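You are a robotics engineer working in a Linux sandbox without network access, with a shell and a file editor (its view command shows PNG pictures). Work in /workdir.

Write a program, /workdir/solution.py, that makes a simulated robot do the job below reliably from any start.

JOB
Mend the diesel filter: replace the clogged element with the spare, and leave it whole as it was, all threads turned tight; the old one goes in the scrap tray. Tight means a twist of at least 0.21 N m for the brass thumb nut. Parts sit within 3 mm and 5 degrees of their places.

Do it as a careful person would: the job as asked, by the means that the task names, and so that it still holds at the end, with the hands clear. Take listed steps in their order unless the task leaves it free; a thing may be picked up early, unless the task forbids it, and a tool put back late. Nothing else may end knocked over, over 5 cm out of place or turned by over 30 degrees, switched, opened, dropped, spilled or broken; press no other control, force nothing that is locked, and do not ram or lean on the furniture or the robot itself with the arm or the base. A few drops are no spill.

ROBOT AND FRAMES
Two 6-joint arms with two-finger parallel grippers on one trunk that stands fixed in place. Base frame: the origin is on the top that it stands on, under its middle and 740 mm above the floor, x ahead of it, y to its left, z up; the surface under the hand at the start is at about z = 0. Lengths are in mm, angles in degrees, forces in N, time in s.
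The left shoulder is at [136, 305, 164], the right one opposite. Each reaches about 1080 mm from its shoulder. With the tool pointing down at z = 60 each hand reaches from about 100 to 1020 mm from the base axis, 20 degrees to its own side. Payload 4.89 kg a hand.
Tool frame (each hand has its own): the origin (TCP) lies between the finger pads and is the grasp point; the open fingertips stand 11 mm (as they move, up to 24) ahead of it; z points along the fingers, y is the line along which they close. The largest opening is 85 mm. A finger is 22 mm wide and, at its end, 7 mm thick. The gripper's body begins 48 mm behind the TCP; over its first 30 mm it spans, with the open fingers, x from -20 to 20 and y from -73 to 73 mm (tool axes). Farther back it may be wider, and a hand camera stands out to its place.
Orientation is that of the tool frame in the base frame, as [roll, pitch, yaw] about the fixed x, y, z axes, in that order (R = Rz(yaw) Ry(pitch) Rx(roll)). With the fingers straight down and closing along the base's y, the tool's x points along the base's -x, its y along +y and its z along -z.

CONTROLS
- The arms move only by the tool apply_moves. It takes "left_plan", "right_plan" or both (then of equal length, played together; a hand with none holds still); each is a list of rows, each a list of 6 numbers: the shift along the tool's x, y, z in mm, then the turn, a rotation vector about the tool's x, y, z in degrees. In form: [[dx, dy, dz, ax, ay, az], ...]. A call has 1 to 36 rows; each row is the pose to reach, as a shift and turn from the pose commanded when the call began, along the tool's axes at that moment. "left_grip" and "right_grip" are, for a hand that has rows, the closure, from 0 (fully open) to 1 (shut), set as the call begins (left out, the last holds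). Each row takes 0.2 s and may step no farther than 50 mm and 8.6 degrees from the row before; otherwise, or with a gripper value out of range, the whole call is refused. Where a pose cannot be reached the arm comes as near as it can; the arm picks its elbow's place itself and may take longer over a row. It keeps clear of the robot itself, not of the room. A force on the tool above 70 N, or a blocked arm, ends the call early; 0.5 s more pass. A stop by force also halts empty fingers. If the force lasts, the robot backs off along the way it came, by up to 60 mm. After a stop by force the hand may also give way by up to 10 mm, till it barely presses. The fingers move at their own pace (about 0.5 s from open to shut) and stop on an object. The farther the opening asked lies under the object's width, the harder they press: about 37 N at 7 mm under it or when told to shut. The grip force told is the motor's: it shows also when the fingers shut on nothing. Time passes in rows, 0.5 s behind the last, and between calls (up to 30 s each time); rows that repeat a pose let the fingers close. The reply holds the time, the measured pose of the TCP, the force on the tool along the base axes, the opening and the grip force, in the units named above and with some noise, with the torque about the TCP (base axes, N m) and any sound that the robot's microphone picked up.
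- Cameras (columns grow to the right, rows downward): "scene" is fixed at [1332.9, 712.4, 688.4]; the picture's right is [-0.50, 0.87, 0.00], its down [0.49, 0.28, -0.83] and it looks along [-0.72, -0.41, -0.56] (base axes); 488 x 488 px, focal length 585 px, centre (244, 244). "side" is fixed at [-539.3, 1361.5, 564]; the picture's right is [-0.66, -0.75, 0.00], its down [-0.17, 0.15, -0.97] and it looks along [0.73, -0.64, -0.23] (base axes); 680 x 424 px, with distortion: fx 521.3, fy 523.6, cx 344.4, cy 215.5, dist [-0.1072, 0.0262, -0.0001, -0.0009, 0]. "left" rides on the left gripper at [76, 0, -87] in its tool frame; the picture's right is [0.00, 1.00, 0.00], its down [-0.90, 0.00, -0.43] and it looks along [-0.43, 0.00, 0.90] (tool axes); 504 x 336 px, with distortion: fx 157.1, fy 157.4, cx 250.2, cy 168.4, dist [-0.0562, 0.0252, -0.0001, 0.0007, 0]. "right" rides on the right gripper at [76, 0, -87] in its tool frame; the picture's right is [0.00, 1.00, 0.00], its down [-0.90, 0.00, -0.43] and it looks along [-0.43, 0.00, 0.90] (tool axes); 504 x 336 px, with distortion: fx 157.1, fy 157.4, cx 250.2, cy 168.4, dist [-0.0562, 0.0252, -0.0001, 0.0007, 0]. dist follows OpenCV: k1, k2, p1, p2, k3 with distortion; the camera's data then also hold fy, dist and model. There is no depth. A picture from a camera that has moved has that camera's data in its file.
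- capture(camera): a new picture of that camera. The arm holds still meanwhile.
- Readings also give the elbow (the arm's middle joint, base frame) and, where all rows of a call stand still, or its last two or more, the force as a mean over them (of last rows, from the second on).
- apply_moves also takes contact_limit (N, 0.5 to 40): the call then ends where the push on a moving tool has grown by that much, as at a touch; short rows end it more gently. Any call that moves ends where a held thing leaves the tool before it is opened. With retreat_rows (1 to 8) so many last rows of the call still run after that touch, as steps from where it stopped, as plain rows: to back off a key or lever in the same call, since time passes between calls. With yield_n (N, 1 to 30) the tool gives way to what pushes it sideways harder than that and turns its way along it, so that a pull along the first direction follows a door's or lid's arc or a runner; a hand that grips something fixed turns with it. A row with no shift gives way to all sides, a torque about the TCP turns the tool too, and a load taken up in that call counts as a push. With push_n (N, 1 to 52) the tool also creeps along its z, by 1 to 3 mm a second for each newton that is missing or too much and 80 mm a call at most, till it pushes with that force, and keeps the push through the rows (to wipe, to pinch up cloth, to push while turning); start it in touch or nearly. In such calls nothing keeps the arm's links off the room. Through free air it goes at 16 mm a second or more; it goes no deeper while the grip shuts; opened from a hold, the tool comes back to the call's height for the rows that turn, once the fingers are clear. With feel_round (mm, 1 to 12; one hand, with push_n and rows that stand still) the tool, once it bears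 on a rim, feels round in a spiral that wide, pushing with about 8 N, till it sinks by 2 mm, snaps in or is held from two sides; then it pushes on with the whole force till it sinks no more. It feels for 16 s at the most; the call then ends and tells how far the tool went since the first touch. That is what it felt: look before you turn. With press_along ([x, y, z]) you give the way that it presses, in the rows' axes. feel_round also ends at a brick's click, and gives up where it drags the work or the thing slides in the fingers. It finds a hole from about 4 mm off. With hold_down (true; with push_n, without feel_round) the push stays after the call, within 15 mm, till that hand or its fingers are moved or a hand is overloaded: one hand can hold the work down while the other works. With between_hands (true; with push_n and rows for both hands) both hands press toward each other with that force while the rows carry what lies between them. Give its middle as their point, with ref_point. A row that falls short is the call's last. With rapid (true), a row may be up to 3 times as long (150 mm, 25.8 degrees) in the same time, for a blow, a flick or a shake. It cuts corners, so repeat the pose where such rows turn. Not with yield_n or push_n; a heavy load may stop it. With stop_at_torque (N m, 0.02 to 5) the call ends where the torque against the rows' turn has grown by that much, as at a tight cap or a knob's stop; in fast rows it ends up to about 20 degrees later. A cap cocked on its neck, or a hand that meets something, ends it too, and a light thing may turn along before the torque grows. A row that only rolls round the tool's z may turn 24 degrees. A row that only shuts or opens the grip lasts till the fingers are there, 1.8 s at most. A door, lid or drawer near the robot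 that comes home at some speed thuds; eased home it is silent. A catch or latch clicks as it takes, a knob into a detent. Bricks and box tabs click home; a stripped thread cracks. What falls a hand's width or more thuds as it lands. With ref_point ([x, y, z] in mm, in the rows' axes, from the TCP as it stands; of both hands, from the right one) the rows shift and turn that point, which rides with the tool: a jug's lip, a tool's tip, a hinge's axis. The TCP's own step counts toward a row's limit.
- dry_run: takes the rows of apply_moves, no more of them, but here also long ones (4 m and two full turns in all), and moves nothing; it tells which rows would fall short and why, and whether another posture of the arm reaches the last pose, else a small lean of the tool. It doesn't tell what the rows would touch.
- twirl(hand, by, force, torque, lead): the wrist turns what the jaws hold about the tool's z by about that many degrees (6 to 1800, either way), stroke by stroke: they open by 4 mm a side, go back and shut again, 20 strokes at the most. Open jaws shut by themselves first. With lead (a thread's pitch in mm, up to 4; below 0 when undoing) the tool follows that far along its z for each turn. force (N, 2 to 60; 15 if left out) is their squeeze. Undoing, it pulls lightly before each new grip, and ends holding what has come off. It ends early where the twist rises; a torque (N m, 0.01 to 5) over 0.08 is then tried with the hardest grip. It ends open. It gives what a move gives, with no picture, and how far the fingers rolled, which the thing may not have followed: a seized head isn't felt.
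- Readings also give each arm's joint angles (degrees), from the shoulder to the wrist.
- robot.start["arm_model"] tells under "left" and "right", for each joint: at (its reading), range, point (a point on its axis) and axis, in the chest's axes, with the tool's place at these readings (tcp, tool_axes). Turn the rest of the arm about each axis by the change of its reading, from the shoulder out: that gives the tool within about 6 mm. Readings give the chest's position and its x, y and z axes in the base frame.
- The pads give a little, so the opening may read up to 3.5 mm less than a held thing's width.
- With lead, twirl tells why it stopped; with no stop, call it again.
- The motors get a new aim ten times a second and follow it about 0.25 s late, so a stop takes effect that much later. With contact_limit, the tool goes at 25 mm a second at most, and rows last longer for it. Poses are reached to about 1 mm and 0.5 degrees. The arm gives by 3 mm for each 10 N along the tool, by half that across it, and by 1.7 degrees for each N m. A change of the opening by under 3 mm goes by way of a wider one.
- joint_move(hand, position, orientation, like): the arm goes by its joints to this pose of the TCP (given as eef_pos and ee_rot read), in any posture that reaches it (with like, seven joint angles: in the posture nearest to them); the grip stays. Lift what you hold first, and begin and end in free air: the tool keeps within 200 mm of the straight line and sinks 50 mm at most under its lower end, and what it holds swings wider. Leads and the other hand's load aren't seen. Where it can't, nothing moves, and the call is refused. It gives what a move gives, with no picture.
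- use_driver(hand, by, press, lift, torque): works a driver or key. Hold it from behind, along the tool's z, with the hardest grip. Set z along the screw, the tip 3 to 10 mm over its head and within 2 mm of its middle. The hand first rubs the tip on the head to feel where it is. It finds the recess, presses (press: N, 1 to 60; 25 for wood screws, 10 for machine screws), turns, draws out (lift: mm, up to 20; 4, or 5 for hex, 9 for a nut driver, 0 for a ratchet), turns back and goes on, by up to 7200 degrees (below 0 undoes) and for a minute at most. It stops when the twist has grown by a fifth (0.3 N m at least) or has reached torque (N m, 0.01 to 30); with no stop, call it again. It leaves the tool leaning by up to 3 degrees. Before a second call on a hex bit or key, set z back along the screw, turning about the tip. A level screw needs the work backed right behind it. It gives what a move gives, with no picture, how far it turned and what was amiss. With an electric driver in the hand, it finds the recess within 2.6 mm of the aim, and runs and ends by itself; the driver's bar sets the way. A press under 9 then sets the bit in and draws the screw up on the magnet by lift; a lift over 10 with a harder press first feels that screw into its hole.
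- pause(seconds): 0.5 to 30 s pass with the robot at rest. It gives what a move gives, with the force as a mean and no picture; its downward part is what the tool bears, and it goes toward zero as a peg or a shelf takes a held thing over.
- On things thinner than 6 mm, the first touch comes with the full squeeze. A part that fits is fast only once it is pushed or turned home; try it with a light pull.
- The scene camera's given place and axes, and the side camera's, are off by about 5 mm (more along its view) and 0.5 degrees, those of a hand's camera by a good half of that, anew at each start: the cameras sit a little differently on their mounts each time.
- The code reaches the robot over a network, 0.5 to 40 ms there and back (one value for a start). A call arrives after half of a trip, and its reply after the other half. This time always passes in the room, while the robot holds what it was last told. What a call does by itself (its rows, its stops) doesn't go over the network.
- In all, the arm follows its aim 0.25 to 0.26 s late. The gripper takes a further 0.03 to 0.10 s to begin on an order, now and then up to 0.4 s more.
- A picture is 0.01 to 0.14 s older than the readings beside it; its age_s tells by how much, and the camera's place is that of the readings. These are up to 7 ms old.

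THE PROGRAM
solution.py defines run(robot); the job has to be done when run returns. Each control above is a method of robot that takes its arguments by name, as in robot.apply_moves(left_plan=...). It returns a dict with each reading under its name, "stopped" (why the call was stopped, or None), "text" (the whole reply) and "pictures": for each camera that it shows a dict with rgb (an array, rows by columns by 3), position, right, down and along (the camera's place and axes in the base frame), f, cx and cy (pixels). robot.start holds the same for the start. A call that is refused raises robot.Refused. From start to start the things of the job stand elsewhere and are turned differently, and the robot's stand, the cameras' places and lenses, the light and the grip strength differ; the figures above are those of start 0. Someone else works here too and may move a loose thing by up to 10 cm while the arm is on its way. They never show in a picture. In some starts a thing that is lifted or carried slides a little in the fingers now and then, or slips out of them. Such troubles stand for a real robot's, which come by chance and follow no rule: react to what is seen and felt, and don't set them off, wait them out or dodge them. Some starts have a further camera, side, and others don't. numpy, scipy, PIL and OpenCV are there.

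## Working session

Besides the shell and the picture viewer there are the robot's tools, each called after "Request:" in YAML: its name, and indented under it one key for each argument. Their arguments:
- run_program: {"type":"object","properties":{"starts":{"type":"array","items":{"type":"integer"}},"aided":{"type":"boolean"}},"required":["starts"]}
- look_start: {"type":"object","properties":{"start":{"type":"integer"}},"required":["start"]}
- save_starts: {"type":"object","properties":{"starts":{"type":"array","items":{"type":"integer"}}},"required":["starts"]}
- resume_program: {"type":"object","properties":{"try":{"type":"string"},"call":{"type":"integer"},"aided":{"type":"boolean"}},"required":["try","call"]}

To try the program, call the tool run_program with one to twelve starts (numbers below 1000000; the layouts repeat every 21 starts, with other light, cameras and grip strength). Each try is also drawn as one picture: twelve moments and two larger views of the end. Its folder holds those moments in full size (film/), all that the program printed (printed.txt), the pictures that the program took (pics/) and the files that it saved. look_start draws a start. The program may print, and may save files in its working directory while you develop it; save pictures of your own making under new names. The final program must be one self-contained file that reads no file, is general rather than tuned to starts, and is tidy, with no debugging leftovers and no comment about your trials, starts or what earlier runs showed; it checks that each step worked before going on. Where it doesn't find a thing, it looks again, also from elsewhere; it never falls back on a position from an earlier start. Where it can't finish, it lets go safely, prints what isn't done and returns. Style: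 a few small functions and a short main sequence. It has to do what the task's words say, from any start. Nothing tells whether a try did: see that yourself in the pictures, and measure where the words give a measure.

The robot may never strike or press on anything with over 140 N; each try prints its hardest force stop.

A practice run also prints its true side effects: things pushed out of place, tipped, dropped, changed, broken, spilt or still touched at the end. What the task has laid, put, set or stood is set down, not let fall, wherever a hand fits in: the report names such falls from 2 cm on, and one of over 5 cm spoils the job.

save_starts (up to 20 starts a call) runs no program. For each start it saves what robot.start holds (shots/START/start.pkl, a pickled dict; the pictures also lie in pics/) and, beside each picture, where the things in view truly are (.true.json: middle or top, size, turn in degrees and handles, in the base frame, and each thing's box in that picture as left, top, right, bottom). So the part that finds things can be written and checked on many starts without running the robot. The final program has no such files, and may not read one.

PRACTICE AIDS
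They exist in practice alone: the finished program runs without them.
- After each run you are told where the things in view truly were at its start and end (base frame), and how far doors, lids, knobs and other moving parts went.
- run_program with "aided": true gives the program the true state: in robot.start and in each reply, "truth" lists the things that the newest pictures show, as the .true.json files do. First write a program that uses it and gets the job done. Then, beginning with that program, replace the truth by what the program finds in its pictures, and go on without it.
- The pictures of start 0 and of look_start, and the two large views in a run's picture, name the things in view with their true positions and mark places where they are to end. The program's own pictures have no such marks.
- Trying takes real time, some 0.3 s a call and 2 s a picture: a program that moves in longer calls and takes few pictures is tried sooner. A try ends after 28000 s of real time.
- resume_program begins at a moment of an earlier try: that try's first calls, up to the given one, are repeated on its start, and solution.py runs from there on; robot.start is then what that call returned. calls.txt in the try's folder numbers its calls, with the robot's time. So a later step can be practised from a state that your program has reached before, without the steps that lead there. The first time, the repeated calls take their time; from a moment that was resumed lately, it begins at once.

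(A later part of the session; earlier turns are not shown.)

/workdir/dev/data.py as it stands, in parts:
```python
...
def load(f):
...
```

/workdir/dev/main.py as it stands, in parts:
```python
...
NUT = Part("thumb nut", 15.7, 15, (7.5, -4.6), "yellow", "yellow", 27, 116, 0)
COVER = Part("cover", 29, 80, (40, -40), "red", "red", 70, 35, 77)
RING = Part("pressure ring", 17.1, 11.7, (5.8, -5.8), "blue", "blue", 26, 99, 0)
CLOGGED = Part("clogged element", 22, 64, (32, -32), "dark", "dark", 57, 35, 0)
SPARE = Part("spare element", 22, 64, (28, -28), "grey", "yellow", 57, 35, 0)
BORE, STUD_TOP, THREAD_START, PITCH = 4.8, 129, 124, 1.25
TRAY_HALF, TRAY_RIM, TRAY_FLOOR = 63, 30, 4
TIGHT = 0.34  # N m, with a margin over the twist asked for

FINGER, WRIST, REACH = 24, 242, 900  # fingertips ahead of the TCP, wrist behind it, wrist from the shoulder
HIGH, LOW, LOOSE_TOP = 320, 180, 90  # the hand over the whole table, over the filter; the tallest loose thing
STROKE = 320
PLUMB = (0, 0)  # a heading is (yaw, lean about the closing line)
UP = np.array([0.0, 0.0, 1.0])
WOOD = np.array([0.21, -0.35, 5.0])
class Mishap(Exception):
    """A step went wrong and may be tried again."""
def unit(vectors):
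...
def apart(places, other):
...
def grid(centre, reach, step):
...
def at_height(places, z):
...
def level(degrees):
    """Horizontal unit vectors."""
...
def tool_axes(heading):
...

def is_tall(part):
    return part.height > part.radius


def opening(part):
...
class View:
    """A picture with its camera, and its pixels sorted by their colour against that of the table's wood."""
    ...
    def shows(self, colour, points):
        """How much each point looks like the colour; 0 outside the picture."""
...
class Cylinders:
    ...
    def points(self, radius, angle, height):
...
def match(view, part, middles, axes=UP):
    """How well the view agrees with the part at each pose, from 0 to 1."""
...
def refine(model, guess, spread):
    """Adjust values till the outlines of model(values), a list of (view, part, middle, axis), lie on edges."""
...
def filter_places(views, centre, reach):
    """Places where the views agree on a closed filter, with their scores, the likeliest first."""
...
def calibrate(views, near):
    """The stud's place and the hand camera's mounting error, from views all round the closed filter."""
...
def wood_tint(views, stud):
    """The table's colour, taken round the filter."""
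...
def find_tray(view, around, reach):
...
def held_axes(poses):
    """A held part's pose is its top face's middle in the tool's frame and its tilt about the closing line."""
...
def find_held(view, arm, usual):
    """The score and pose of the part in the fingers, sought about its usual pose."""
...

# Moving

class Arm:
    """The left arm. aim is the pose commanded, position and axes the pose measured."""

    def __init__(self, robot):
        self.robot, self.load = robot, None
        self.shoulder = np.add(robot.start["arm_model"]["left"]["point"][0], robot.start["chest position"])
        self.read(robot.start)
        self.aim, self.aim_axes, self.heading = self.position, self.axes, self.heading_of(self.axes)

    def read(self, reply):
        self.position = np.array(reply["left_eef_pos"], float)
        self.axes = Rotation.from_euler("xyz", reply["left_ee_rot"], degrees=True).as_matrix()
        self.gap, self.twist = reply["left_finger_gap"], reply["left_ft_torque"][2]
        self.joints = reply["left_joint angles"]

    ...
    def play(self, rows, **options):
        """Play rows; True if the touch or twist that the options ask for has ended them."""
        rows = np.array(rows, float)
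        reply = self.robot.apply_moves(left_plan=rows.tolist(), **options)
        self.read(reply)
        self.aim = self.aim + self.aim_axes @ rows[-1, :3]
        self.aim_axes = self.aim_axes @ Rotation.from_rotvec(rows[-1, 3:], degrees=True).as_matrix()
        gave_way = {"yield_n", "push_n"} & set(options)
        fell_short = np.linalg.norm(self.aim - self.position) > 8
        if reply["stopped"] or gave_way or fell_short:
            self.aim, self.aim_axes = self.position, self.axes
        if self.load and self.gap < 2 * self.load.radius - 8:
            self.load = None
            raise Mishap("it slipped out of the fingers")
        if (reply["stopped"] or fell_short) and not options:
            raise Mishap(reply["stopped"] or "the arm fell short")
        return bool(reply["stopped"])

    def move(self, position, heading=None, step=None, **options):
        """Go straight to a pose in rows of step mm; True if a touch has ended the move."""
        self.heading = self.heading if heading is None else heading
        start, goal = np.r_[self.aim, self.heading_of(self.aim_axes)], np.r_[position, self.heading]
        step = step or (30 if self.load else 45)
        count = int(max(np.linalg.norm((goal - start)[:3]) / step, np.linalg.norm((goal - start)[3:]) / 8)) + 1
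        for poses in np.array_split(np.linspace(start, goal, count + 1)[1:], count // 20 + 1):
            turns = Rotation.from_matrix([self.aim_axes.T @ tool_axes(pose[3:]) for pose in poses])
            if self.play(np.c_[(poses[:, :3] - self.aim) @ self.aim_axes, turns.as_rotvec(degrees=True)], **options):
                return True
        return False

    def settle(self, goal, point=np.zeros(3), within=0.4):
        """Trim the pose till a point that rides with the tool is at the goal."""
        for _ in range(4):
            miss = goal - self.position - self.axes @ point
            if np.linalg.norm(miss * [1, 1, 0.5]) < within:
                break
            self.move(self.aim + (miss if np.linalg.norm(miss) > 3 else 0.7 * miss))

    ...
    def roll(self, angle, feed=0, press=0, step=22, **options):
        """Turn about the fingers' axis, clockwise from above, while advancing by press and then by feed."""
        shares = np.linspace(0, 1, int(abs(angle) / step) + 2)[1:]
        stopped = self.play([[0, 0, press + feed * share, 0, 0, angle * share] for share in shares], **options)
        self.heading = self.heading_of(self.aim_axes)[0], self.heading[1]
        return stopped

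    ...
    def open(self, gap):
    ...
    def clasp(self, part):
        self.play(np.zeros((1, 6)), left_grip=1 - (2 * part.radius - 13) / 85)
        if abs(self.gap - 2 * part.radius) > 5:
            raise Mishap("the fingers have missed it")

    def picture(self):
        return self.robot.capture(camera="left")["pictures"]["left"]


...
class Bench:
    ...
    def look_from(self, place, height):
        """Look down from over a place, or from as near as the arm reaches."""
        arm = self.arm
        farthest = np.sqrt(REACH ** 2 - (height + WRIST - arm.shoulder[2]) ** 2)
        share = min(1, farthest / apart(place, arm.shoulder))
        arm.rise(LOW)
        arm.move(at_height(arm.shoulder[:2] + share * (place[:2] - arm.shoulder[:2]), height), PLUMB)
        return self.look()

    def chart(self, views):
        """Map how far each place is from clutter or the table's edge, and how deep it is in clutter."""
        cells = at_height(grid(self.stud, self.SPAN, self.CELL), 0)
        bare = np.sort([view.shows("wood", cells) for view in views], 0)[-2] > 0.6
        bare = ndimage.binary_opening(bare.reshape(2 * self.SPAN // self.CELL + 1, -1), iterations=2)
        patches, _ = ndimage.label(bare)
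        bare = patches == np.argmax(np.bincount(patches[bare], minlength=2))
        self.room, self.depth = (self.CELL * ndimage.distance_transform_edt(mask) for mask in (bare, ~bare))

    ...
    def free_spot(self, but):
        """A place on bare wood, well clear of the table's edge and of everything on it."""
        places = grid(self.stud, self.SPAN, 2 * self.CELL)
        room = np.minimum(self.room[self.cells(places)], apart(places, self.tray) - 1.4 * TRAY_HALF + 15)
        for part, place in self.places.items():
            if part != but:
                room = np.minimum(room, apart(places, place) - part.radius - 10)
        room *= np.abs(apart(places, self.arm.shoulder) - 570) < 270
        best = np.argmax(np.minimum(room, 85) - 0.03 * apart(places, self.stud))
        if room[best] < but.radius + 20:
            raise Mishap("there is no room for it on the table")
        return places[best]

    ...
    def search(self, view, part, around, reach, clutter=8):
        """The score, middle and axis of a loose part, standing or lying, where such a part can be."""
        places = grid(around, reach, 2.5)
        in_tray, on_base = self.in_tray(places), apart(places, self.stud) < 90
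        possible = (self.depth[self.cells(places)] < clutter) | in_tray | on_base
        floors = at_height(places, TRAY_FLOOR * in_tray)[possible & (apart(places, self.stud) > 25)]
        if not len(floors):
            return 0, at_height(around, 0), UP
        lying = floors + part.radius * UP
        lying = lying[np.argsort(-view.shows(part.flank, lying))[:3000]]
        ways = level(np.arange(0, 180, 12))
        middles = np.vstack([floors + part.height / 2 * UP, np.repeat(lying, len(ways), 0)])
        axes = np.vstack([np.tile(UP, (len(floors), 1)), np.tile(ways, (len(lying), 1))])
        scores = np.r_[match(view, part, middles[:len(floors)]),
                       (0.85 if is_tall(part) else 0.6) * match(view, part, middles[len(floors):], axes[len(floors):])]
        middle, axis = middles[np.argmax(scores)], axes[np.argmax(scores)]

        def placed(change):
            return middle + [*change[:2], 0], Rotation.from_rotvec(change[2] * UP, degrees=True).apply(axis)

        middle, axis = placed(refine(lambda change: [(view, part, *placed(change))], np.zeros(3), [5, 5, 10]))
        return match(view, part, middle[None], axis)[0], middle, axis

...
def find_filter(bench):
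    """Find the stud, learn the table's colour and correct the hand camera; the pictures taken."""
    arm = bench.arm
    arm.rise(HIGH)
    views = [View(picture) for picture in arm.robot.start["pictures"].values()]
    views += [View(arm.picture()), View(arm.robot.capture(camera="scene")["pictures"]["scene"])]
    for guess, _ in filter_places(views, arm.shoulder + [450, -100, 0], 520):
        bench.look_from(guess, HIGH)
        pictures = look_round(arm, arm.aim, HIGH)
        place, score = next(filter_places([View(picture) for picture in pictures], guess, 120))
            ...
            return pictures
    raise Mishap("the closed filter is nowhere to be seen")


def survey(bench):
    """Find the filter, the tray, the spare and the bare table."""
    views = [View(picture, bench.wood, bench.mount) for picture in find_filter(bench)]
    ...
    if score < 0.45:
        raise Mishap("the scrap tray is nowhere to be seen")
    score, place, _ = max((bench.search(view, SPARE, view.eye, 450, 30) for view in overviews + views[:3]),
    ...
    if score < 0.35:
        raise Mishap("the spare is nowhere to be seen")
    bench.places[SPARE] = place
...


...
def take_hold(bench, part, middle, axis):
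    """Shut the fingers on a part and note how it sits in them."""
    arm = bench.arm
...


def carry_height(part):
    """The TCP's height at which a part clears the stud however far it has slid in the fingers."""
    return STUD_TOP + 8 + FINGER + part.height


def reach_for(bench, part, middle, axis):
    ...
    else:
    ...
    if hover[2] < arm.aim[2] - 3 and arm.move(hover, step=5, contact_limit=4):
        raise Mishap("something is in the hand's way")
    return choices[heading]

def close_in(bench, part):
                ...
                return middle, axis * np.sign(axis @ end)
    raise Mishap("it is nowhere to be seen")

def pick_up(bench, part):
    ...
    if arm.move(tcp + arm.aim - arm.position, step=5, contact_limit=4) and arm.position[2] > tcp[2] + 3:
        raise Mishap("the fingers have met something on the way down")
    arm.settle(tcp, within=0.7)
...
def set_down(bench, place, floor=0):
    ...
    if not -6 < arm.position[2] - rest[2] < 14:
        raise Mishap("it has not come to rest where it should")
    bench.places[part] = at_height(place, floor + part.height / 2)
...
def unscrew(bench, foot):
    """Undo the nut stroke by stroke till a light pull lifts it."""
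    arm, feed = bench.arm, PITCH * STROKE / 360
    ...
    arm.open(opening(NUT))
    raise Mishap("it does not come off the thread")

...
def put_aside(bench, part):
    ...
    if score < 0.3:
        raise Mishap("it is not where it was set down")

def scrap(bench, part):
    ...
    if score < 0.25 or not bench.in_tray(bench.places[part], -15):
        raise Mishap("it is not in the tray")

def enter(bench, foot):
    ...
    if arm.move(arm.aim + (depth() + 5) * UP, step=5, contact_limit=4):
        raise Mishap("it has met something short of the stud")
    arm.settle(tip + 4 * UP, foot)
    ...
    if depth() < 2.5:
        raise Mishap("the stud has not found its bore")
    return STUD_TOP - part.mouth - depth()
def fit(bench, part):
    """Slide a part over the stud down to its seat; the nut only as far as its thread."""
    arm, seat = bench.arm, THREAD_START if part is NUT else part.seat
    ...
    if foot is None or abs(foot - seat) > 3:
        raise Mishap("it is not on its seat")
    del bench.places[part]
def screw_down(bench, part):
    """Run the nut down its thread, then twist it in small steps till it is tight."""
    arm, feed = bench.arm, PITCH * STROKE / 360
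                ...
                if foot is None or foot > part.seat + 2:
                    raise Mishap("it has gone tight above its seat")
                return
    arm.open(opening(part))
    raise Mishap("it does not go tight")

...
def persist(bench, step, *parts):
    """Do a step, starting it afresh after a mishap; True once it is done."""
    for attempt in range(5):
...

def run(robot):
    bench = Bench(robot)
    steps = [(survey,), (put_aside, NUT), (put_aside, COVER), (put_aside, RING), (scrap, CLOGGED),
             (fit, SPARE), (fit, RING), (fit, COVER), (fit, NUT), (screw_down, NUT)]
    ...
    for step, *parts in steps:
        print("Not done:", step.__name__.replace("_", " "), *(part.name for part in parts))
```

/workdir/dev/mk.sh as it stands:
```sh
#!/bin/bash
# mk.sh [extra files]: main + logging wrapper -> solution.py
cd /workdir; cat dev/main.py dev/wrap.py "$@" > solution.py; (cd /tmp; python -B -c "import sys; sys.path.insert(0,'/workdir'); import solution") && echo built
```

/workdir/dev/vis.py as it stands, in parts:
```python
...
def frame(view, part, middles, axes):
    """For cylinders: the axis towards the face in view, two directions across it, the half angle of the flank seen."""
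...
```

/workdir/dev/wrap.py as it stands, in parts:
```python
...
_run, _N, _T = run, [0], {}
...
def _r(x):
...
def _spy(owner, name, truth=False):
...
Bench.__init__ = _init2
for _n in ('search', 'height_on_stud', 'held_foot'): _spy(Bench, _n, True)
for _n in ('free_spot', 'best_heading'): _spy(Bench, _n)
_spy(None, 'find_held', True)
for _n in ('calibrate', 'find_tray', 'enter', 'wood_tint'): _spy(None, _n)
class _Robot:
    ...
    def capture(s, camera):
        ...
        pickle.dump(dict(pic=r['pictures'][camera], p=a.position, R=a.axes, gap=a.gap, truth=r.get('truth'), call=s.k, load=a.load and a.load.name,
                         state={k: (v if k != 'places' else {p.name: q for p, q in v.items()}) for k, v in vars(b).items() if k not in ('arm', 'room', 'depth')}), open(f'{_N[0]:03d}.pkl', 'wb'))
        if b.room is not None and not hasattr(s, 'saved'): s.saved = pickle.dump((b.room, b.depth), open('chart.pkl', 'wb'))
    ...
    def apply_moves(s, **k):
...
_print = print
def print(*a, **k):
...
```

View /tmp/m.png

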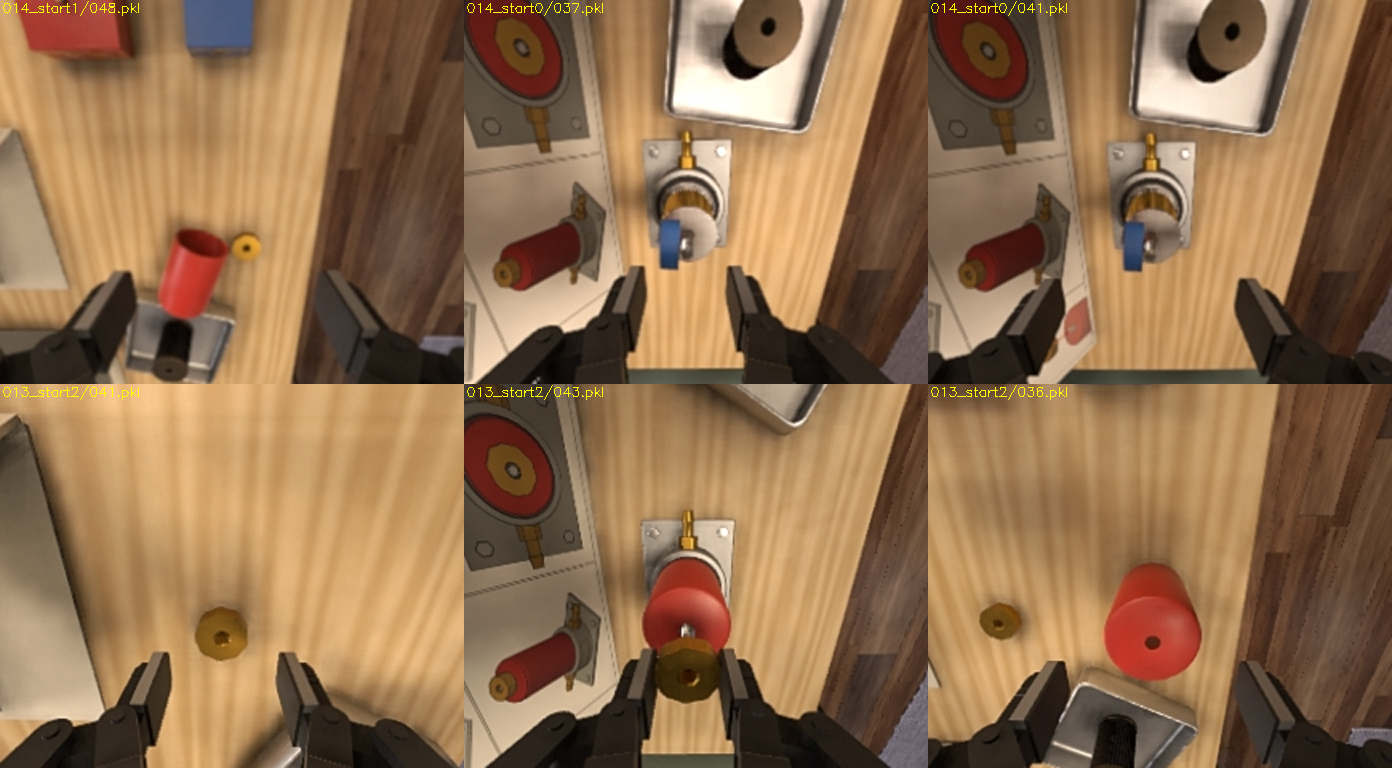

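```bash
cd /workdir; python - <<'EOF'
src = open('dev/main_v1.py').read()
head = src[:src.index('# Moving')]
head = head.replace('''FINGER, WRIST, REACH = 24, 242, 900  # fingertips ahead of the TCP, wrist behind it, wrist from the shoulder
''', '''FINGER, WRIST, REACH = 24, 242, 900  # fingertips ahead of the TCP, wrist behind it, wrist from the shoulder
MAX_LEAN = 55
''')
head = head.replace('''def is_tall(part):''', '''def tilt_in(axes, axis):
    """The angle about the closing line from a part's axis to the back of the hand."""
    return np.degrees(np.arctan2(axis @ axes[:, 0], -axis @ axes[:, 2]))


def is_tall(part):''')
open('dev/head.py', 'w').write(head)
EOF
cat > dev/tail.py <<'EOF'
# Moving

class Arm:
    """The left arm. aim is the pose commanded, position and axes the pose measured."""

    def __init__(self, robot):
        self.robot, self.load, self.lost = robot, None, None
        self.shoulder = np.add(robot.start["arm_model"]["left"]["point"][0], robot.start["chest position"])
        self.read(robot.start)
        self.aim, self.aim_axes, self.heading = self.position, self.axes, self.heading_of(self.axes)

    def read(self, reply):
        self.position = np.array(reply["left_eef_pos"], float)
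        self.axes = Rotation.from_euler("xyz", reply["left_ee_rot"], degrees=True).as_matrix()
        self.gap, self.twist = reply["left_finger_gap"], reply["left_ft_torque"][2]
        self.joints = reply["left_joint angles"]

    def heading_of(self, axes):
        yaw = np.degrees(np.arctan2(-axes[0, 1], axes[1, 1]))
        yaw += 360 * round((self.joints[-1] - self.joints[0] - yaw) / 360)
        return yaw, np.degrees(np.arctan2(-axes[2, 0], -axes[2, 2]))

    def rows(self, poses):
        """Poses of (x, y, z, yaw, lean) as rows of a plan."""
        turns = Rotation.from_matrix([self.aim_axes.T @ tool_axes(pose[3:]) for pose in poses])
        return np.c_[(poses[:, :3] - self.aim) @ self.aim_axes, turns.as_rotvec(degrees=True)]

    def play(self, rows, **options):
        """Play rows; True if the touch or twist that the options ask for has ended them."""
        try:
            reply = self.robot.apply_moves(left_plan=rows.tolist(), **options)
        except self.robot.Refused as refusal:
            raise Mishap(refusal)
        self.read(reply)
        self.aim = self.aim + self.aim_axes @ rows[-1, :3]
        self.aim_axes = self.aim_axes @ Rotation.from_rotvec(rows[-1, 3:], degrees=True).as_matrix()
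        stopped, fell_short = reply["stopped"] or "", np.linalg.norm(self.aim - self.position) > 8
        if stopped or fell_short or {"yield_n", "push_n"} & set(options):
            self.aim, self.aim_axes = self.position, self.axes
        if self.load and (self.gap < 2 * self.load.radius - 8 or "left the tool" in stopped):
            self.load, self.lost = None, self.load
            raise Mishap("it slipped out of the fingers")
        if (stopped or fell_short) and not options:
            self.heading = self.heading_of(self.axes)
            raise Mishap(stopped or "the arm fell short")
        return bool(stopped)

    def move(self, position, heading=None, step=None, **options):
        """Go straight to a pose in rows of step mm; True if a touch has ended the move."""
        self.heading = self.heading if heading is None else heading
        start, goal = np.r_[self.aim, self.heading_of(self.aim_axes)], np.r_[position, self.heading]
        step = step or (30 if self.load else 45)
        count = int(max(np.linalg.norm((goal - start)[:3]) / step, np.linalg.norm((goal - start)[3:]) / 8)) + 1
        calls = np.array_split(np.linspace(start, goal, count + 1)[1:], count // 30 + 1)
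        return any(self.play(self.rows(poses), **options) for poses in calls)

    def touch_down(self, height, step=4, limit=3, **options):
        """Lower the TCP towards a height; True if a touch has ended that."""
        return self.move(at_height(self.aim, height), step=step, contact_limit=limit, **options)

    def rise(self, height):
        if self.aim[2] < height - 3:
            self.move(at_height(self.aim, height))

    def nearest(self, position):
        """The position, drawn in towards the shoulder till the plumb hand reaches it."""
        farthest = np.sqrt(REACH ** 2 - (position[2] + WRIST - self.shoulder[2]) ** 2)
        share = min(1, farthest / apart(position, self.shoulder))
        return at_height(self.shoulder + share * (position - self.shoulder), position[2])

    def travel(self, position, heading):
        """Go up and across; a hand that leans much hangs plumb on the way."""
        self.rise(min(position[2], LOW + 60))
        if abs(self.heading[1]) > 10:
            self.move(self.nearest(self.aim), (self.heading[0], 0))
        if abs(heading[1]) > 10:
            self.move(self.nearest(position), (heading[0], 0))
        self.move(position, heading)

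    def reaches(self, position, heading):
        plumb, high = (heading[0], 0), at_height(position, LOW)
        poses = np.array([[*self.nearest(high), *plumb], [*high, *heading], [*position, *heading]])
        return "fall short" not in self.robot.dry_run(left_plan=self.rows(poses).tolist())["text"]

    def settle(self, goal, point=np.zeros(3), within=0.7):
        """Trim the pose till a point that rides with the tool is at the goal."""
        for _ in range(3):
            miss = goal - self.position - self.axes @ point
            if np.linalg.norm(miss * [1, 1, 0.5]) < within:
                break
            self.move(self.aim + (miss if np.linalg.norm(miss) > 3 else 0.7 * miss))

    def roll(self, angle, feed=0, press=0, step=22, **options):
        """Turn about the fingers' axis, clockwise from above, while advancing by press and then by feed."""
        shares = np.linspace(0, 1, int(abs(angle) / step) + 2)[1:]
        stopped = self.play(np.array([[0, 0, press + feed * share, 0, 0, angle * share] for share in shares]), **options)
        self.heading = self.heading_of(self.aim_axes)[0], self.heading[1]
        return stopped

    def wind(self, wrist):
        self.roll(self.joints[-1] - wrist)

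    def set_gap(self, gap):
        self.load = None
        if abs(gap - self.gap) > 2:
            self.play(np.zeros((1, 6)), left_grip=1 - gap / 85)

    def clasp(self, part):
        self.set_gap(2 * part.radius - 13)
        if abs(self.gap - 2 * part.radius) > 5:
            raise Mishap("the fingers have missed it")
        self.load = part

    def picture(self):
        return self.robot.capture(camera="left")["pictures"]["left"]


def hand_hull(part, axes, outward):
    """Points on the underside of the opened hand and the wrist, from the TCP; outward is the way the arm points."""
    finger = opening(part) / 2
    tips = [[x, side * y, 22] for x in (-11, 0, 11) for y in (part.radius + 4, finger + 8) for side in (-1, 1)]
    balls = np.array([[0, finger + 10, -15, 13], [0, -finger - 10, -15, 13], [0, 60, -50, 18], [0, -60, -50, 18],
                      [82, 0, -105, 20], [0, 0, -100, 42], [0, 0, -170, 42], [0, 0, -WRIST, 70]])
    centres = balls[:, :3] @ axes.T
    centres = np.vstack([centres, centres[-1] + 100 * unit(np.cross(np.cross(UP, outward), axes[:, 2]))])
    skin = np.vstack([-UP, 0.87 * level(np.arange(0, 360, 45)) - UP / 2])
    return np.vstack([tips @ axes.T] + [centre + size * skin for centre, size in zip(centres, [*balls[:, 3], 70])])


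def tcp_on(part, middle, axis, axes):
    """Where the TCP goes to hold a part by its nearer end."""
    pad, clear = (8, 0) if is_tall(part) else (18, 8 * abs(axes[2, 0]))
    nearer = axis if axis @ axes[:, 2] < 0 else -axis
    return middle + nearer * (part.hold - pad - part.height / 2) - pad * axes[:, 2] + clear * UP


def resting_height(part, axis):
    return part.radius * np.linalg.norm(axis[:2]) + part.height / 2 * abs(axis[2])


def carry_height(part):
    """The TCP's height at which a part clears the stud however far it has slid in the fingers."""
    return max(STUD_TOP + 8 + FINGER + part.height, LOW)


# Knowing where things are

class Bench:
    """What is known of the table: the stud, the tray, the bare wood, and the parts that are off the stud."""
    CELL, SPAN = 4, 640

    def __init__(self, robot):
        self.arm, self.wood, self.mount = Arm(robot), WOOD, np.zeros(6)
        self.stud = self.tray = self.room = self.depth = None
        self.pose, self.inverted = None, False  # of the part in the fingers: its nearer end, and if that is its foot
        self.vantages, self.places, self.axes, self.failed = [], {}, {}, []

    def look(self):
        return View(self.arm.picture(), self.wood, self.mount)

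    def look_from(self, place, height, yaw=0):
        """Look down from over a place, or from as near as the arm reaches."""
        self.arm.travel(self.arm.nearest(at_height(place, height)), (yaw, 0))
        return self.look()

    def chart(self, views):
        """Map how far each place is from clutter or the table's edge, and how deep it is in clutter."""
        cells = at_height(grid(self.stud, self.SPAN, self.CELL), 0)
        bare = np.sort([view.shows("wood", cells) for view in views], 0)[-2] > 0.6
        bare = ndimage.binary_opening(bare.reshape(2 * self.SPAN // self.CELL + 1, -1), iterations=2)
        patches, _ = ndimage.label(bare)
        bare = patches == np.argmax(np.bincount(patches[bare], minlength=2))
        self.room, self.depth = (self.CELL * ndimage.distance_transform_edt(mask) for mask in (bare, ~bare))

    def cells(self, places):
        index = np.round((places[..., :2] - self.stud + self.SPAN) / self.CELL).astype(int)
        return tuple(np.moveaxis(index.clip(0, 2 * self.SPAN // self.CELL)[..., ::-1], -1, 0))

    def in_tray(self, places, margin=0):
        sides = level(self.tray[2] + np.array([0, 90]))[:, :2]
        return np.abs((places[..., :2] - self.tray[:2]) @ sides.T).max(-1) < TRAY_HALF + margin

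    def floors(self, places, part):
        """The height of what a loose part would rest on: the table, the tray or the filter as far as it is built."""
        on_filter = apart(places, self.stud) < COVER.radius
        return np.where(on_filter, STUD_TOP if is_tall(part) else part.seat, TRAY_FLOOR * self.in_tray(places))

    def heights(self, places, part):
        """A cautious guess of how high things other than the part stand at the places."""
        depth = self.depth[self.cells(places)]
        rim = TRAY_RIM * ~self.in_tray(places, -8)
        heights = np.where(self.in_tray(places, 8), rim, (depth > 0) * (25 + 2 * depth).clip(0, 270))
        heights = np.where(apart(places, self.stud) < COVER.radius, self.floors(places, part), heights)
        heights[apart(places, self.stud) < 10] = STUD_TOP + 5
        for other, place in self.places.items():
            if other != part:
                heights = np.maximum(heights, (apart(places, place) < other.radius + 8) * (other.height + 10))
        return heights

    def free_spot(self, part):
        """A place on bare wood, well clear of the table's edge and of everything on it."""
        places = grid(self.stud, self.SPAN, 2 * self.CELL)
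        room = np.minimum(self.room[self.cells(places)], apart(places, self.tray) - 1.4 * TRAY_HALF + 15)
        for other, place in self.places.items():
            if other != part:
                room = np.minimum(room, apart(places, place) - other.radius - 10)
        room *= np.abs(apart(places, self.arm.shoulder) - 570) < 270
        best = np.argmax(np.minimum(room, 85) - 0.03 * apart(places, self.stud))
        if room[best] < part.radius + 20:
            raise Mishap("there is no room for it on the table")
        return places[best]

    def awkwardness(self, part, middle, axis, heading):
        """How crowded, stretched and twisted the arm is when it holds a part with a heading."""
        axes, shoulder = tool_axes(heading), self.arm.shoulder
        tcp = tcp_on(part, middle, axis, axes)
        wrist = tcp - WRIST * axes[:, 2]
        hull = tcp + hand_hull(part, axes, unit(at_height(wrist - shoulder, 0)))
        crowding = np.clip(self.heights(hull, part) - hull[:, 2], 0, 20).sum()
        stretch = max(np.linalg.norm(wrist + (LOW - tcp[2]) * UP - shoulder) - REACH, 230 - apart(wrist, shoulder), 0)
        return crowding + 10 * stretch + 0.1 * abs(heading[0])

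    def best_heading(self, part, options):
        """Of (cost, middle, axis, heading), the cheapest heading that the arm reaches."""
        for _, middle, axis, heading in sorted(options, key=lambda option: option[0])[:25]:
            if self.arm.reaches(tcp_on(part, middle, axis, tool_axes(heading)), heading):
                return heading
        raise Mishap("it is out of reach")

    def search(self, view, part, around, reach, clutter=8):
        """The score, middle and axis of a loose part, standing or lying, where such a part can be."""
        places = grid(around, reach, 2.5)
        off_stud = apart(places, self.stud)
        possible = (self.depth[self.cells(places)] < clutter) | self.in_tray(places) | (off_stud < 90)
        floors = at_height(places, self.floors(places, part))[possible & (off_stud > (45 if is_tall(part) else 8))]
        if not len(floors):
            return 0, at_height(around, 0), UP
        lying = floors + part.radius * UP
        lying = lying[np.argsort(-view.shows(part.flank, lying))[:3000]]
        ways = level(np.arange(0, 180, 12))
        middles = np.vstack([floors + part.height / 2 * UP, np.repeat(lying, len(ways), 0)])
        axes = np.vstack([np.tile(UP, (len(floors), 1)), np.tile(ways, (len(lying), 1))])
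        scores = np.r_[match(view, part, middles[:len(floors)]),
                       0.85 * match(view, part, middles[len(floors):], axes[len(floors):])]
        middle, axis = middles[np.argmax(scores)], axes[np.argmax(scores)]

        def placed(change):
            return middle + [*change[:2], 0], Rotation.from_rotvec(change[2] * UP, degrees=True).apply(axis)

        middle, axis = placed(refine(lambda change: [(view, part, *placed(change))], np.zeros(3), [5, 5, 10]))
        return match(view, part, middle[None], axis)[0], middle, axis

    def check_hold(self):
        """Look whether the part has slid or turned in the fingers."""
        score, pose = find_held(self.look(), self.arm, self.pose)
        if score > 0.2 and np.any(np.abs(pose - self.pose) > [3, 3, 3, 4]):
            self.pose = np.array([pose[0], 0, *pose[2:]])

    def held_point(self, depth):
        """The point of the held part's axis at a depth from its nearer end, in the tool's frame."""
        return self.pose[:3] - held_axes(self.pose) * depth


def look_round(arm, place, height):
    arm.move(at_height(place, height), (arm.heading[0], 0))
    pictures = []
    for wrist in sorted((-120, 0, 120), key=lambda wrist: abs(wrist - arm.joints[-1])):
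        arm.wind(wrist)
        pictures.append(arm.picture())
    return pictures


def find_filter(bench):
    """Find the stud, learn the table's colour and correct the hand camera; the pictures taken."""
    arm = bench.arm
    arm.rise(HIGH)
    views = [View(picture) for picture in arm.robot.start["pictures"].values()]
    views += [View(arm.picture()), View(arm.robot.capture(camera="scene")["pictures"]["scene"])]
    for guess, _ in filter_places(views, arm.shoulder + [450, -100, 0], 520):
        bench.look_from(guess, HIGH)
        pictures = look_round(arm, arm.aim, HIGH)
        place, score = next(filter_places([View(picture) for picture in pictures], guess, 120))
        if score > 0.35:
            bench.wood = wood_tint([View(picture) for picture in pictures], place)
            arm.move(at_height(place, HIGH))
            pictures += look_round(arm, place, LOW)
            bench.stud, bench.mount = calibrate([View(picture, bench.wood) for picture in pictures], place)
            arm.wind(0)
            return pictures
    raise Mishap("the closed filter is nowhere to be seen")


def survey(bench):
    """Find the filter, the tray, the spare and the bare table."""
    views = [View(picture, bench.wood, bench.mount) for picture in find_filter(bench)]
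    homeward = unit(bench.arm.shoulder[:2] - bench.stud)
    bench.vantages = [bench.stud + distance * homeward for distance in (0, 190, 380)]
    overviews = [bench.look_from(vantage, HIGH) for vantage in bench.vantages[1:]]
    bench.chart(views + overviews)
    score, bench.tray = max((find_tray(view, view.eye, 330) for view in overviews + views[:1]), key=lambda f: f[0])
    if score < 0.45:
        raise Mishap("the scrap tray is nowhere to be seen")
    score, place, _ = max((bench.search(view, SPARE, view.eye, 450, 30) for view in overviews + views[:3]),
                          key=lambda found: found[0])
    if score < 0.35:
        raise Mishap("the spare is nowhere to be seen")
    bench.places[SPARE] = place
    cells = grid(bench.stud, bench.SPAN, bench.CELL)
    bench.depth[bench.cells(cells[apart(cells, place) < 2 * SPARE.radius])] = 0


def spot(bench, part):
    """Look for a loose part where it was last, then from farther off and other sides; its middle and axis."""
    last, finds = bench.places[part], []
    looks = [(last, carry_height(part), 0)] + [(place, HIGH, 0) for place in [last] + bench.vantages]
    bench.arm.set_gap(85)
    for place, height, yaw in looks + [(place, HIGH, yaw) for place in bench.vantages[::-1] for yaw in (120, -120)]:
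        finds.append(bench.search(bench.look_from(place, height, yaw), part, place, height + 40))
        if finds[-1][0] > 0.45:
            break
    score, middle, axis = max(finds, key=lambda found: found[0])
    if score < 0.3:
        raise Mishap("it is nowhere to be seen")
    return middle, axis


def way_up(bench, part, middle, axis):
    """The axis pointing to the part's top."""
    known = bench.axes.get(part, np.zeros(3))
    return axis * np.sign(known @ axis) if abs(known @ axis) > 0.7 else axis


def feel_on_stud(bench, part):
    """The height of a part's foot on the stud, felt with the fingertips; None if it is not to be seen there."""
    arm = bench.arm
    arm.set_gap(opening(part))
    view = bench.look_from(bench.stud, carry_height(part))
    middles = np.arange(part.seat - 6, STUD_TOP - part.mouth + 6) + part.height / 2
    if match(view, part, at_height(np.tile(bench.stud, (len(middles), 1)), middles)).max() < 0.25:
        return None
    arm.set_gap(20)
    arm.settle(at_height(bench.stud, arm.aim[2]), within=1)
    touched = arm.touch_down(part.seat + part.height + FINGER - 5, step=5)
    foot = arm.position[2] - FINGER - part.height
    arm.rise(arm.aim[2] + 8)
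    return foot if touched else None


# Handling

def take_hold(bench, part, middle, axis):
    """Shut the fingers on a part and note how it sits in them."""
    arm = bench.arm
    bench.inverted = axis @ arm.axes[:, 2] > 0
    nearer = -axis if bench.inverted else axis
    x, _, z = (middle + nearer * part.height / 2 - arm.position) @ arm.axes
    bench.pose = np.array([x, 0, z, tilt_in(arm.axes, nearer)])
    bench.inverted &= part in (COVER, NUT)
    arm.clasp(part)


def grasps(bench, part, middle, axis, leans):
    """The ways to take a loose part; a fallen one is taken aslant, so that the hand can lean over and right it."""
    bearing = np.degrees(np.arctan2(axis[1], axis[0]))
    yaws = np.arange(-135, 136, 15) if abs(axis[2]) > 0.5 else bearing + np.array([-180, 0, 180])
    for heading in [(yaw, lean) for yaw in yaws[np.abs(yaws) < 145] for lean in leans]:
        tilt = abs(tilt_in(tool_axes(heading), axis))
        effort = (heading[1] ** 2 + (tilt if part in (COVER, NUT) else min(tilt, 180 - tilt)) ** 2) / 60
        effort += sum(60 for failed in bench.failed if np.abs(np.subtract(failed, heading)).max() < 20)
        yield effort + bench.awkwardness(part, middle, axis, heading), middle, axis, heading


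def hover_over(bench, part, middle, axis):
    arm = bench.arm
    heading = bench.best_heading(part, grasps(bench, part, middle, axis, range(-50, 51, 5)))
    tcp = tcp_on(part, middle, axis, tool_axes(heading))
    hover = tcp[2] + (55 if is_tall(part) else 35)
    arm.set_gap(opening(part))
    arm.travel(at_height(tcp, LOW), heading)
    arm.move(at_height(tcp, max(hover, LOOSE_TOP + FINGER)))
    if hover < arm.aim[2] - 3 and arm.touch_down(hover, step=5):
        bench.failed.append(heading)
        raise Mishap("something is in the hand's way")


def close_in(bench, part):
    """Find a loose part and hover over it, following it if it moves; its middle and axis."""
    middle, axis = spot(bench, part)
    for _ in range(4):
        bench.places[part] = middle
        bench.axes[part] = way_up(bench, part, middle, axis)
        hover_over(bench, part, middle, bench.axes[part])
        score, middle, axis = bench.search(bench.look(), part, middle, 130)
        if score < 0.3:
            middle, axis = spot(bench, part)
        elif apart(middle, bench.places[part]) < 10 and abs(axis @ bench.axes[part]) > 0.99:
            return middle, axis * np.sign(axis @ bench.axes[part])
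    raise Mishap("it is not where it seems to be")


def pick_up(bench, part):
    """Take a loose part; True if it stood the right way up."""
    arm = bench.arm
    middle, axis = close_in(bench, part)
    tcp = tcp_on(part, middle, axis, tool_axes(arm.heading))
    bench.failed.append(arm.heading)
    arm.settle(at_height(tcp, arm.position[2]), within=1.5)
    if arm.touch_down(tcp[2], step=5, limit=4) and arm.position[2] > tcp[2] + 7:
        raise Mishap("the fingers have met something on the way down")
    rest = max(arm.position[2] - tcp[2] - 2, 0) * UP
    arm.settle(tcp + rest)
    take_hold(bench, part, middle + rest, axis)
    bench.failed.clear()
    arm.move(arm.aim + 15 * UP, step=10)
    return axis[2] > 0.5


def carry_to(bench, place):
    """Bring the held part over a place, and look how it sits in the fingers."""
    arm = bench.arm
    heading = arm.heading[0], 0 if abs(bench.pose[3]) > 10 else -bench.pose[3]
    arm.travel(arm.nearest(at_height(place, carry_height(arm.load))), heading)
    bench.check_hold()


def set_down(bench, place):
    """Set the held part down by touch: upright if the hand can lean so far, or else on its side."""
    arm, part, tilt = bench.arm, bench.arm.load, bench.pose[3]
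    upright = not bench.inverted and abs(tilt) < MAX_LEAN + 15
    lean = np.clip(-tilt if upright else np.copysign(90, tilt) - tilt, -MAX_LEAN, MAX_LEAN)

    def option(yaw):
        axis = tool_axes((yaw, lean)) @ held_axes(bench.pose) * (-1 if bench.inverted else 1)
        middle = at_height(place, bench.floors(place, part) + resting_height(part, axis))
        regrasp = 0 if upright else min(grasp[0] for grasp in grasps(bench, part, middle, axis, (-45, 45)))
        return bench.awkwardness(part, middle, axis, (yaw, lean)) + regrasp, middle, axis, (yaw, lean)

    heading = bench.best_heading(part, map(option, range(-135, 136, 15)))
    _, middle, axis, _ = option(heading[0])
    rest = middle - tool_axes(heading) @ bench.held_point(part.height / 2)
    arm.travel(at_height(rest, LOW if abs(lean) > 10 else arm.aim[2]), heading)
    arm.move(rest + 40 * UP)
    if not arm.touch_down(rest[2] + 8, step=5):
        arm.touch_down(rest[2] - 8, step=2)
    if not -6 < arm.position[2] - rest[2] < 24:
        bench.room[bench.cells(grid(place, 40, bench.CELL))] = 0
        raise Mishap("it has not come to rest where it should")
    bench.places[part], bench.axes[part] = middle, axis
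    arm.set_gap(opening(part))
    arm.rise(arm.aim[2] + 60)


def park(bench):
    place = bench.free_spot(bench.arm.load)
    carry_to(bench, place)
    set_down(bench, place)


def grip_on_stud(bench, part, foot):
    arm = bench.arm
    tcp = at_height(bench.stud, foot + part.hold)
    if arm.aim[2] > tcp[2] + 5 and arm.move(tcp, step=5, contact_limit=5):
        raise Mishap("the fingers have met something on the way down")
    arm.settle(tcp)
    take_hold(bench, part, at_height(bench.stud, foot + part.height / 2), UP)


def regrip_nut(bench, wrist, foot):
    bench.arm.set_gap(2 * NUT.radius + 13)
    bench.arm.wind(wrist)
    grip_on_stud(bench, NUT, foot)


def unscrew(bench, foot):
    """Undo the nut stroke by stroke till a light pull lifts it."""
    arm, feed = bench.arm, PITCH * STROKE / 360
    for stroke in range(12):
        regrip_nut(bench, -STROKE / 2, min(foot + stroke * feed, THREAD_START))
        arm.roll(-STROKE, -feed)
        if not arm.move(arm.aim + 8 * UP, step=4, contact_limit=5):
            arm.move(arm.aim + 12 * UP)
            return arm.wind(0)
    raise Mishap("it does not come off the thread")


def may_be_on_stud(bench, part):
    return apart(bench.places.get(part, bench.stud), bench.stud) < 45


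def take(bench, part):
    """Get a part into the fingers, from the stud or from wherever it has got to; True if it stood the right way up."""
    foot = feel_on_stud(bench, part) if may_be_on_stud(bench, part) else None
    bench.places.setdefault(part, bench.stud)
    if foot is None:
        return pick_up(bench, part)
    foot = part.seat if abs(foot - part.seat) < 2.5 else foot
    if part is NUT:
        unscrew(bench, foot)
    else:
        bench.arm.set_gap(opening(part))
        grip_on_stud(bench, part, foot)
        bench.arm.move(at_height(bench.stud, max(foot, STUD_TOP) + 5 + part.hold), step=12, yield_n=3)
    return True


def put_aside(bench, part):
    take(bench, part)
    park(bench)
    score, bench.places[part], _ = bench.search(bench.look(), part, bench.places[part], 130)
    if score < 0.3:
        raise Mishap("it is not where it was set down")


def update_tray(bench, view):
    """True if the tray is still where it was."""
    score, tray = find_tray(view, bench.tray, 130)
    unmoved = score < 0.4 or apart(tray, bench.tray) < 15
    bench.tray = tray if score > 0.4 else bench.tray
    return unmoved


def scrap(bench, part):
    """Set the part down in the middle of the tray."""
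    take(bench, part)
    for _ in range(3):
        carry_to(bench, bench.tray)
        if update_tray(bench, bench.look()):
            break
    set_down(bench, bench.tray[:2])
    view = bench.look_from(bench.tray, LOW)
    update_tray(bench, view)
    score, bench.places[part], _ = bench.search(view, part, bench.tray, 130)
    if score < 0.25 or not bench.in_tray(bench.places[part], -15):
        raise Mishap("it is not in the tray")


def enter(bench):
    """Lower the held part till the stud is in its bore, feeling round for it if need be; its foot's height then."""
    arm, part = bench.arm, bench.arm.load
    foot, tip = bench.held_point(part.height), at_height(bench.stud, STUD_TOP - part.mouth)

    def depth():
        return tip[2] - (arm.position + arm.axes @ foot)[2]

    heading = arm.heading[0], -bench.pose[3]
    arm.move(at_height(tip - tool_axes(heading) @ foot, arm.aim[2]), heading)
    if arm.touch_down(arm.aim[2] + depth() + 4, step=5, limit=4):
        raise Mishap("it has met something short of the stud")
    arm.settle(tip + 4 * UP, foot, within=0.5)
    if arm.touch_down(arm.aim[2] + depth() - 10, step=2) and depth() < 4:
        arm.play(np.zeros((2, 6)), push_n=6, feel_round=4, press_along=(-arm.aim_axes[2]).tolist())
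    if depth() < 2:
        raise Mishap("the stud has not found its bore")
    return tip[2] - depth()


def is_seated(bench, part):
    """A nut counts as seated once it is on its thread."""
    foot = feel_on_stud(bench, part)
    return foot is not None and part.seat - 3 < foot < (THREAD_START if part is NUT else part.seat) + 2.5


def fit(bench, part):
    """Slide a part over the stud down to its seat; the nut only as far as its thread."""
    arm = bench.arm
    if not (may_be_on_stud(bench, part) and is_seated(bench, part)):
        for _ in range(5):
            if take(bench, part):
                break
            park(bench)
        else:
            raise Mishap("it will not stand upright")
        carry_to(bench, bench.stud)
        bench.places[part] = bench.stud
        to_go = enter(bench) - part.seat
        if part is not NUT:
            rest = arm.position[2] - to_go
            if to_go > 8:
                arm.touch_down(rest + 6, step=5, limit=12, yield_n=2)
            arm.touch_down(rest - 6, step=2, limit=6)
        if not is_seated(bench, part):
            raise Mishap("it is not on its seat")
    bench.places.pop(part, None)


def screw_down(bench, part):
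    """Run the nut down its thread, then twist it in small steps till it is tight."""
    arm, feed = bench.arm, PITCH * STROKE / 360
    fit(bench, part)
    start = min(arm.position[2] - 8 - FINGER - part.height, THREAD_START)
    for stroke in range(10):
        foot = max(start - stroke * feed, part.seat)
        regrip_nut(bench, STROKE / 2, foot)
        if not arm.roll(STROKE, feed, press=0.7, step=10, stop_at_torque=0.22):
            continue
        regrip_nut(bench, 0, foot)
        for _ in range(15):
            arm.roll(3)
            if arm.twist > TIGHT:
                if (feel_on_stud(bench, part) or STUD_TOP) > part.seat + 2.5:
                    raise Mishap("it has gone tight above its seat")
                return
    raise Mishap("it does not go tight")


def free_hand(bench):
    """After a mishap: note where a part fell, put down what the hand still holds, and draw back."""
    arm = bench.arm
    if arm.lost:
        bench.places[arm.lost], bench.axes[arm.lost], arm.lost = arm.position, np.zeros(3), None
    if arm.load:
        clear = at_height(arm.aim, max(arm.aim[2], STUD_TOP + 5 + arm.load.hold))
        if apart(arm.position, bench.stud) > 40 or not arm.move(clear, step=5, contact_limit=15):
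            park(bench)
    if arm.aim[2] < LOW - 3:
        arm.set_gap(min(arm.gap + 22, 85))
        arm.rise(LOW)


def persist(bench, step, *parts):
    """Do a step, starting it afresh after a mishap; True once it is done."""
    for attempt in range(6):
        try:
            if attempt:
                free_hand(bench)
            step(bench, *parts)
            return True
        except Mishap as mishap:
            print(" ".join([step.__name__] + [part.name for part in parts]) + ":", mishap)
    return False


def withdraw(bench):
    free_hand(bench)
    bench.arm.travel(bench.arm.nearest(at_height(bench.arm.aim, HIGH)), PLUMB)


def run(robot):
    bench = Bench(robot)
    steps = [(survey,), (put_aside, NUT), (put_aside, COVER), (put_aside, RING), (scrap, CLOGGED),
             (fit, SPARE), (fit, RING), (fit, COVER), (screw_down, NUT)]
    while steps and persist(bench, *steps[0]):
        steps.pop(0)
    persist(bench, withdraw)
    for step, *parts in steps:
        print("Not done:", step.__name__.replace("_", " "), *(part.name for part in parts))
EOF
cat dev/head.py dev/tail.py > dev/main.py; rm dev/head.py dev/tail.py
python - <<'EOF'
s=open('/workdir/dev/wrap.py').read()
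s=s.replace("for _n in ('search', 'height_on_stud', 'held_foot'): _spy(Bench, _n, True)","for _n in ('search',): _spy(Bench, _n, True)")
s=s.replace("_spy(None, 'find_held', True)","for _n in ('find_held', 'feel_on_stud', 'way_up'): _spy(None, _n, True)")
s=s.replace("(v if k != 'places' else {p.name: q for p, q in v.items()})","(v if k not in ('places', 'axes') else {p.name: q for p, q in v.items()})")
s=s.replace("def run(robot):\n    _run(_Robot(robot))","def run(robot):\n    try: _run(_Robot(robot))\n    except Exception: traceback.print_exc(file=_log); raise")
open('/workdir/dev/wrap.py','w').write(s)
EOF
cat > dev/e5.py <<'EOF'

# experiment: turn parts over and back, taking pictures of their ends
def _round(bench, part):
    place = bench.places[part]; bench.arm.set_gap(85)
    _print('ROUND', part.name, _r(bench.axes[part]), 'from', _N[0] + 1, file=_log)
    axis = bench.axes[part]
    yaws = (0, 100) if abs(axis[2]) > .5 else [(np.degrees(np.arctan2(s * axis[1], s * axis[0])) + 180) % 360 - 180 for s in (1, -1)]
    for yaw in yaws:
        yaw = np.clip(yaw, -140, 140)
        for off, h in ((0, LOW), (70, LOW)):
            bench.look_from(place[:2] - off * level(yaw)[:2], h, yaw)
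        bench.look_from(place, LOW, yaw); bench.arm.move(at_height(place, 125 if is_tall(part) else 70)); bench.look()
def _turn(bench, part):
    true = 1
    for k in range(2):
        bench.axes[part] = -UP
        for j in range(2):
            take(bench, part); park(bench)
            _round(bench, part)
def _run(robot):
    bench = Bench(robot)
    for step in [(survey,), (put_aside, NUT), (_turn, NUT), (put_aside, COVER), (_turn, COVER)]:
        if not persist(bench, *step): break
EOF
dev/mk.sh dev/e5.py
```

```text
built
```

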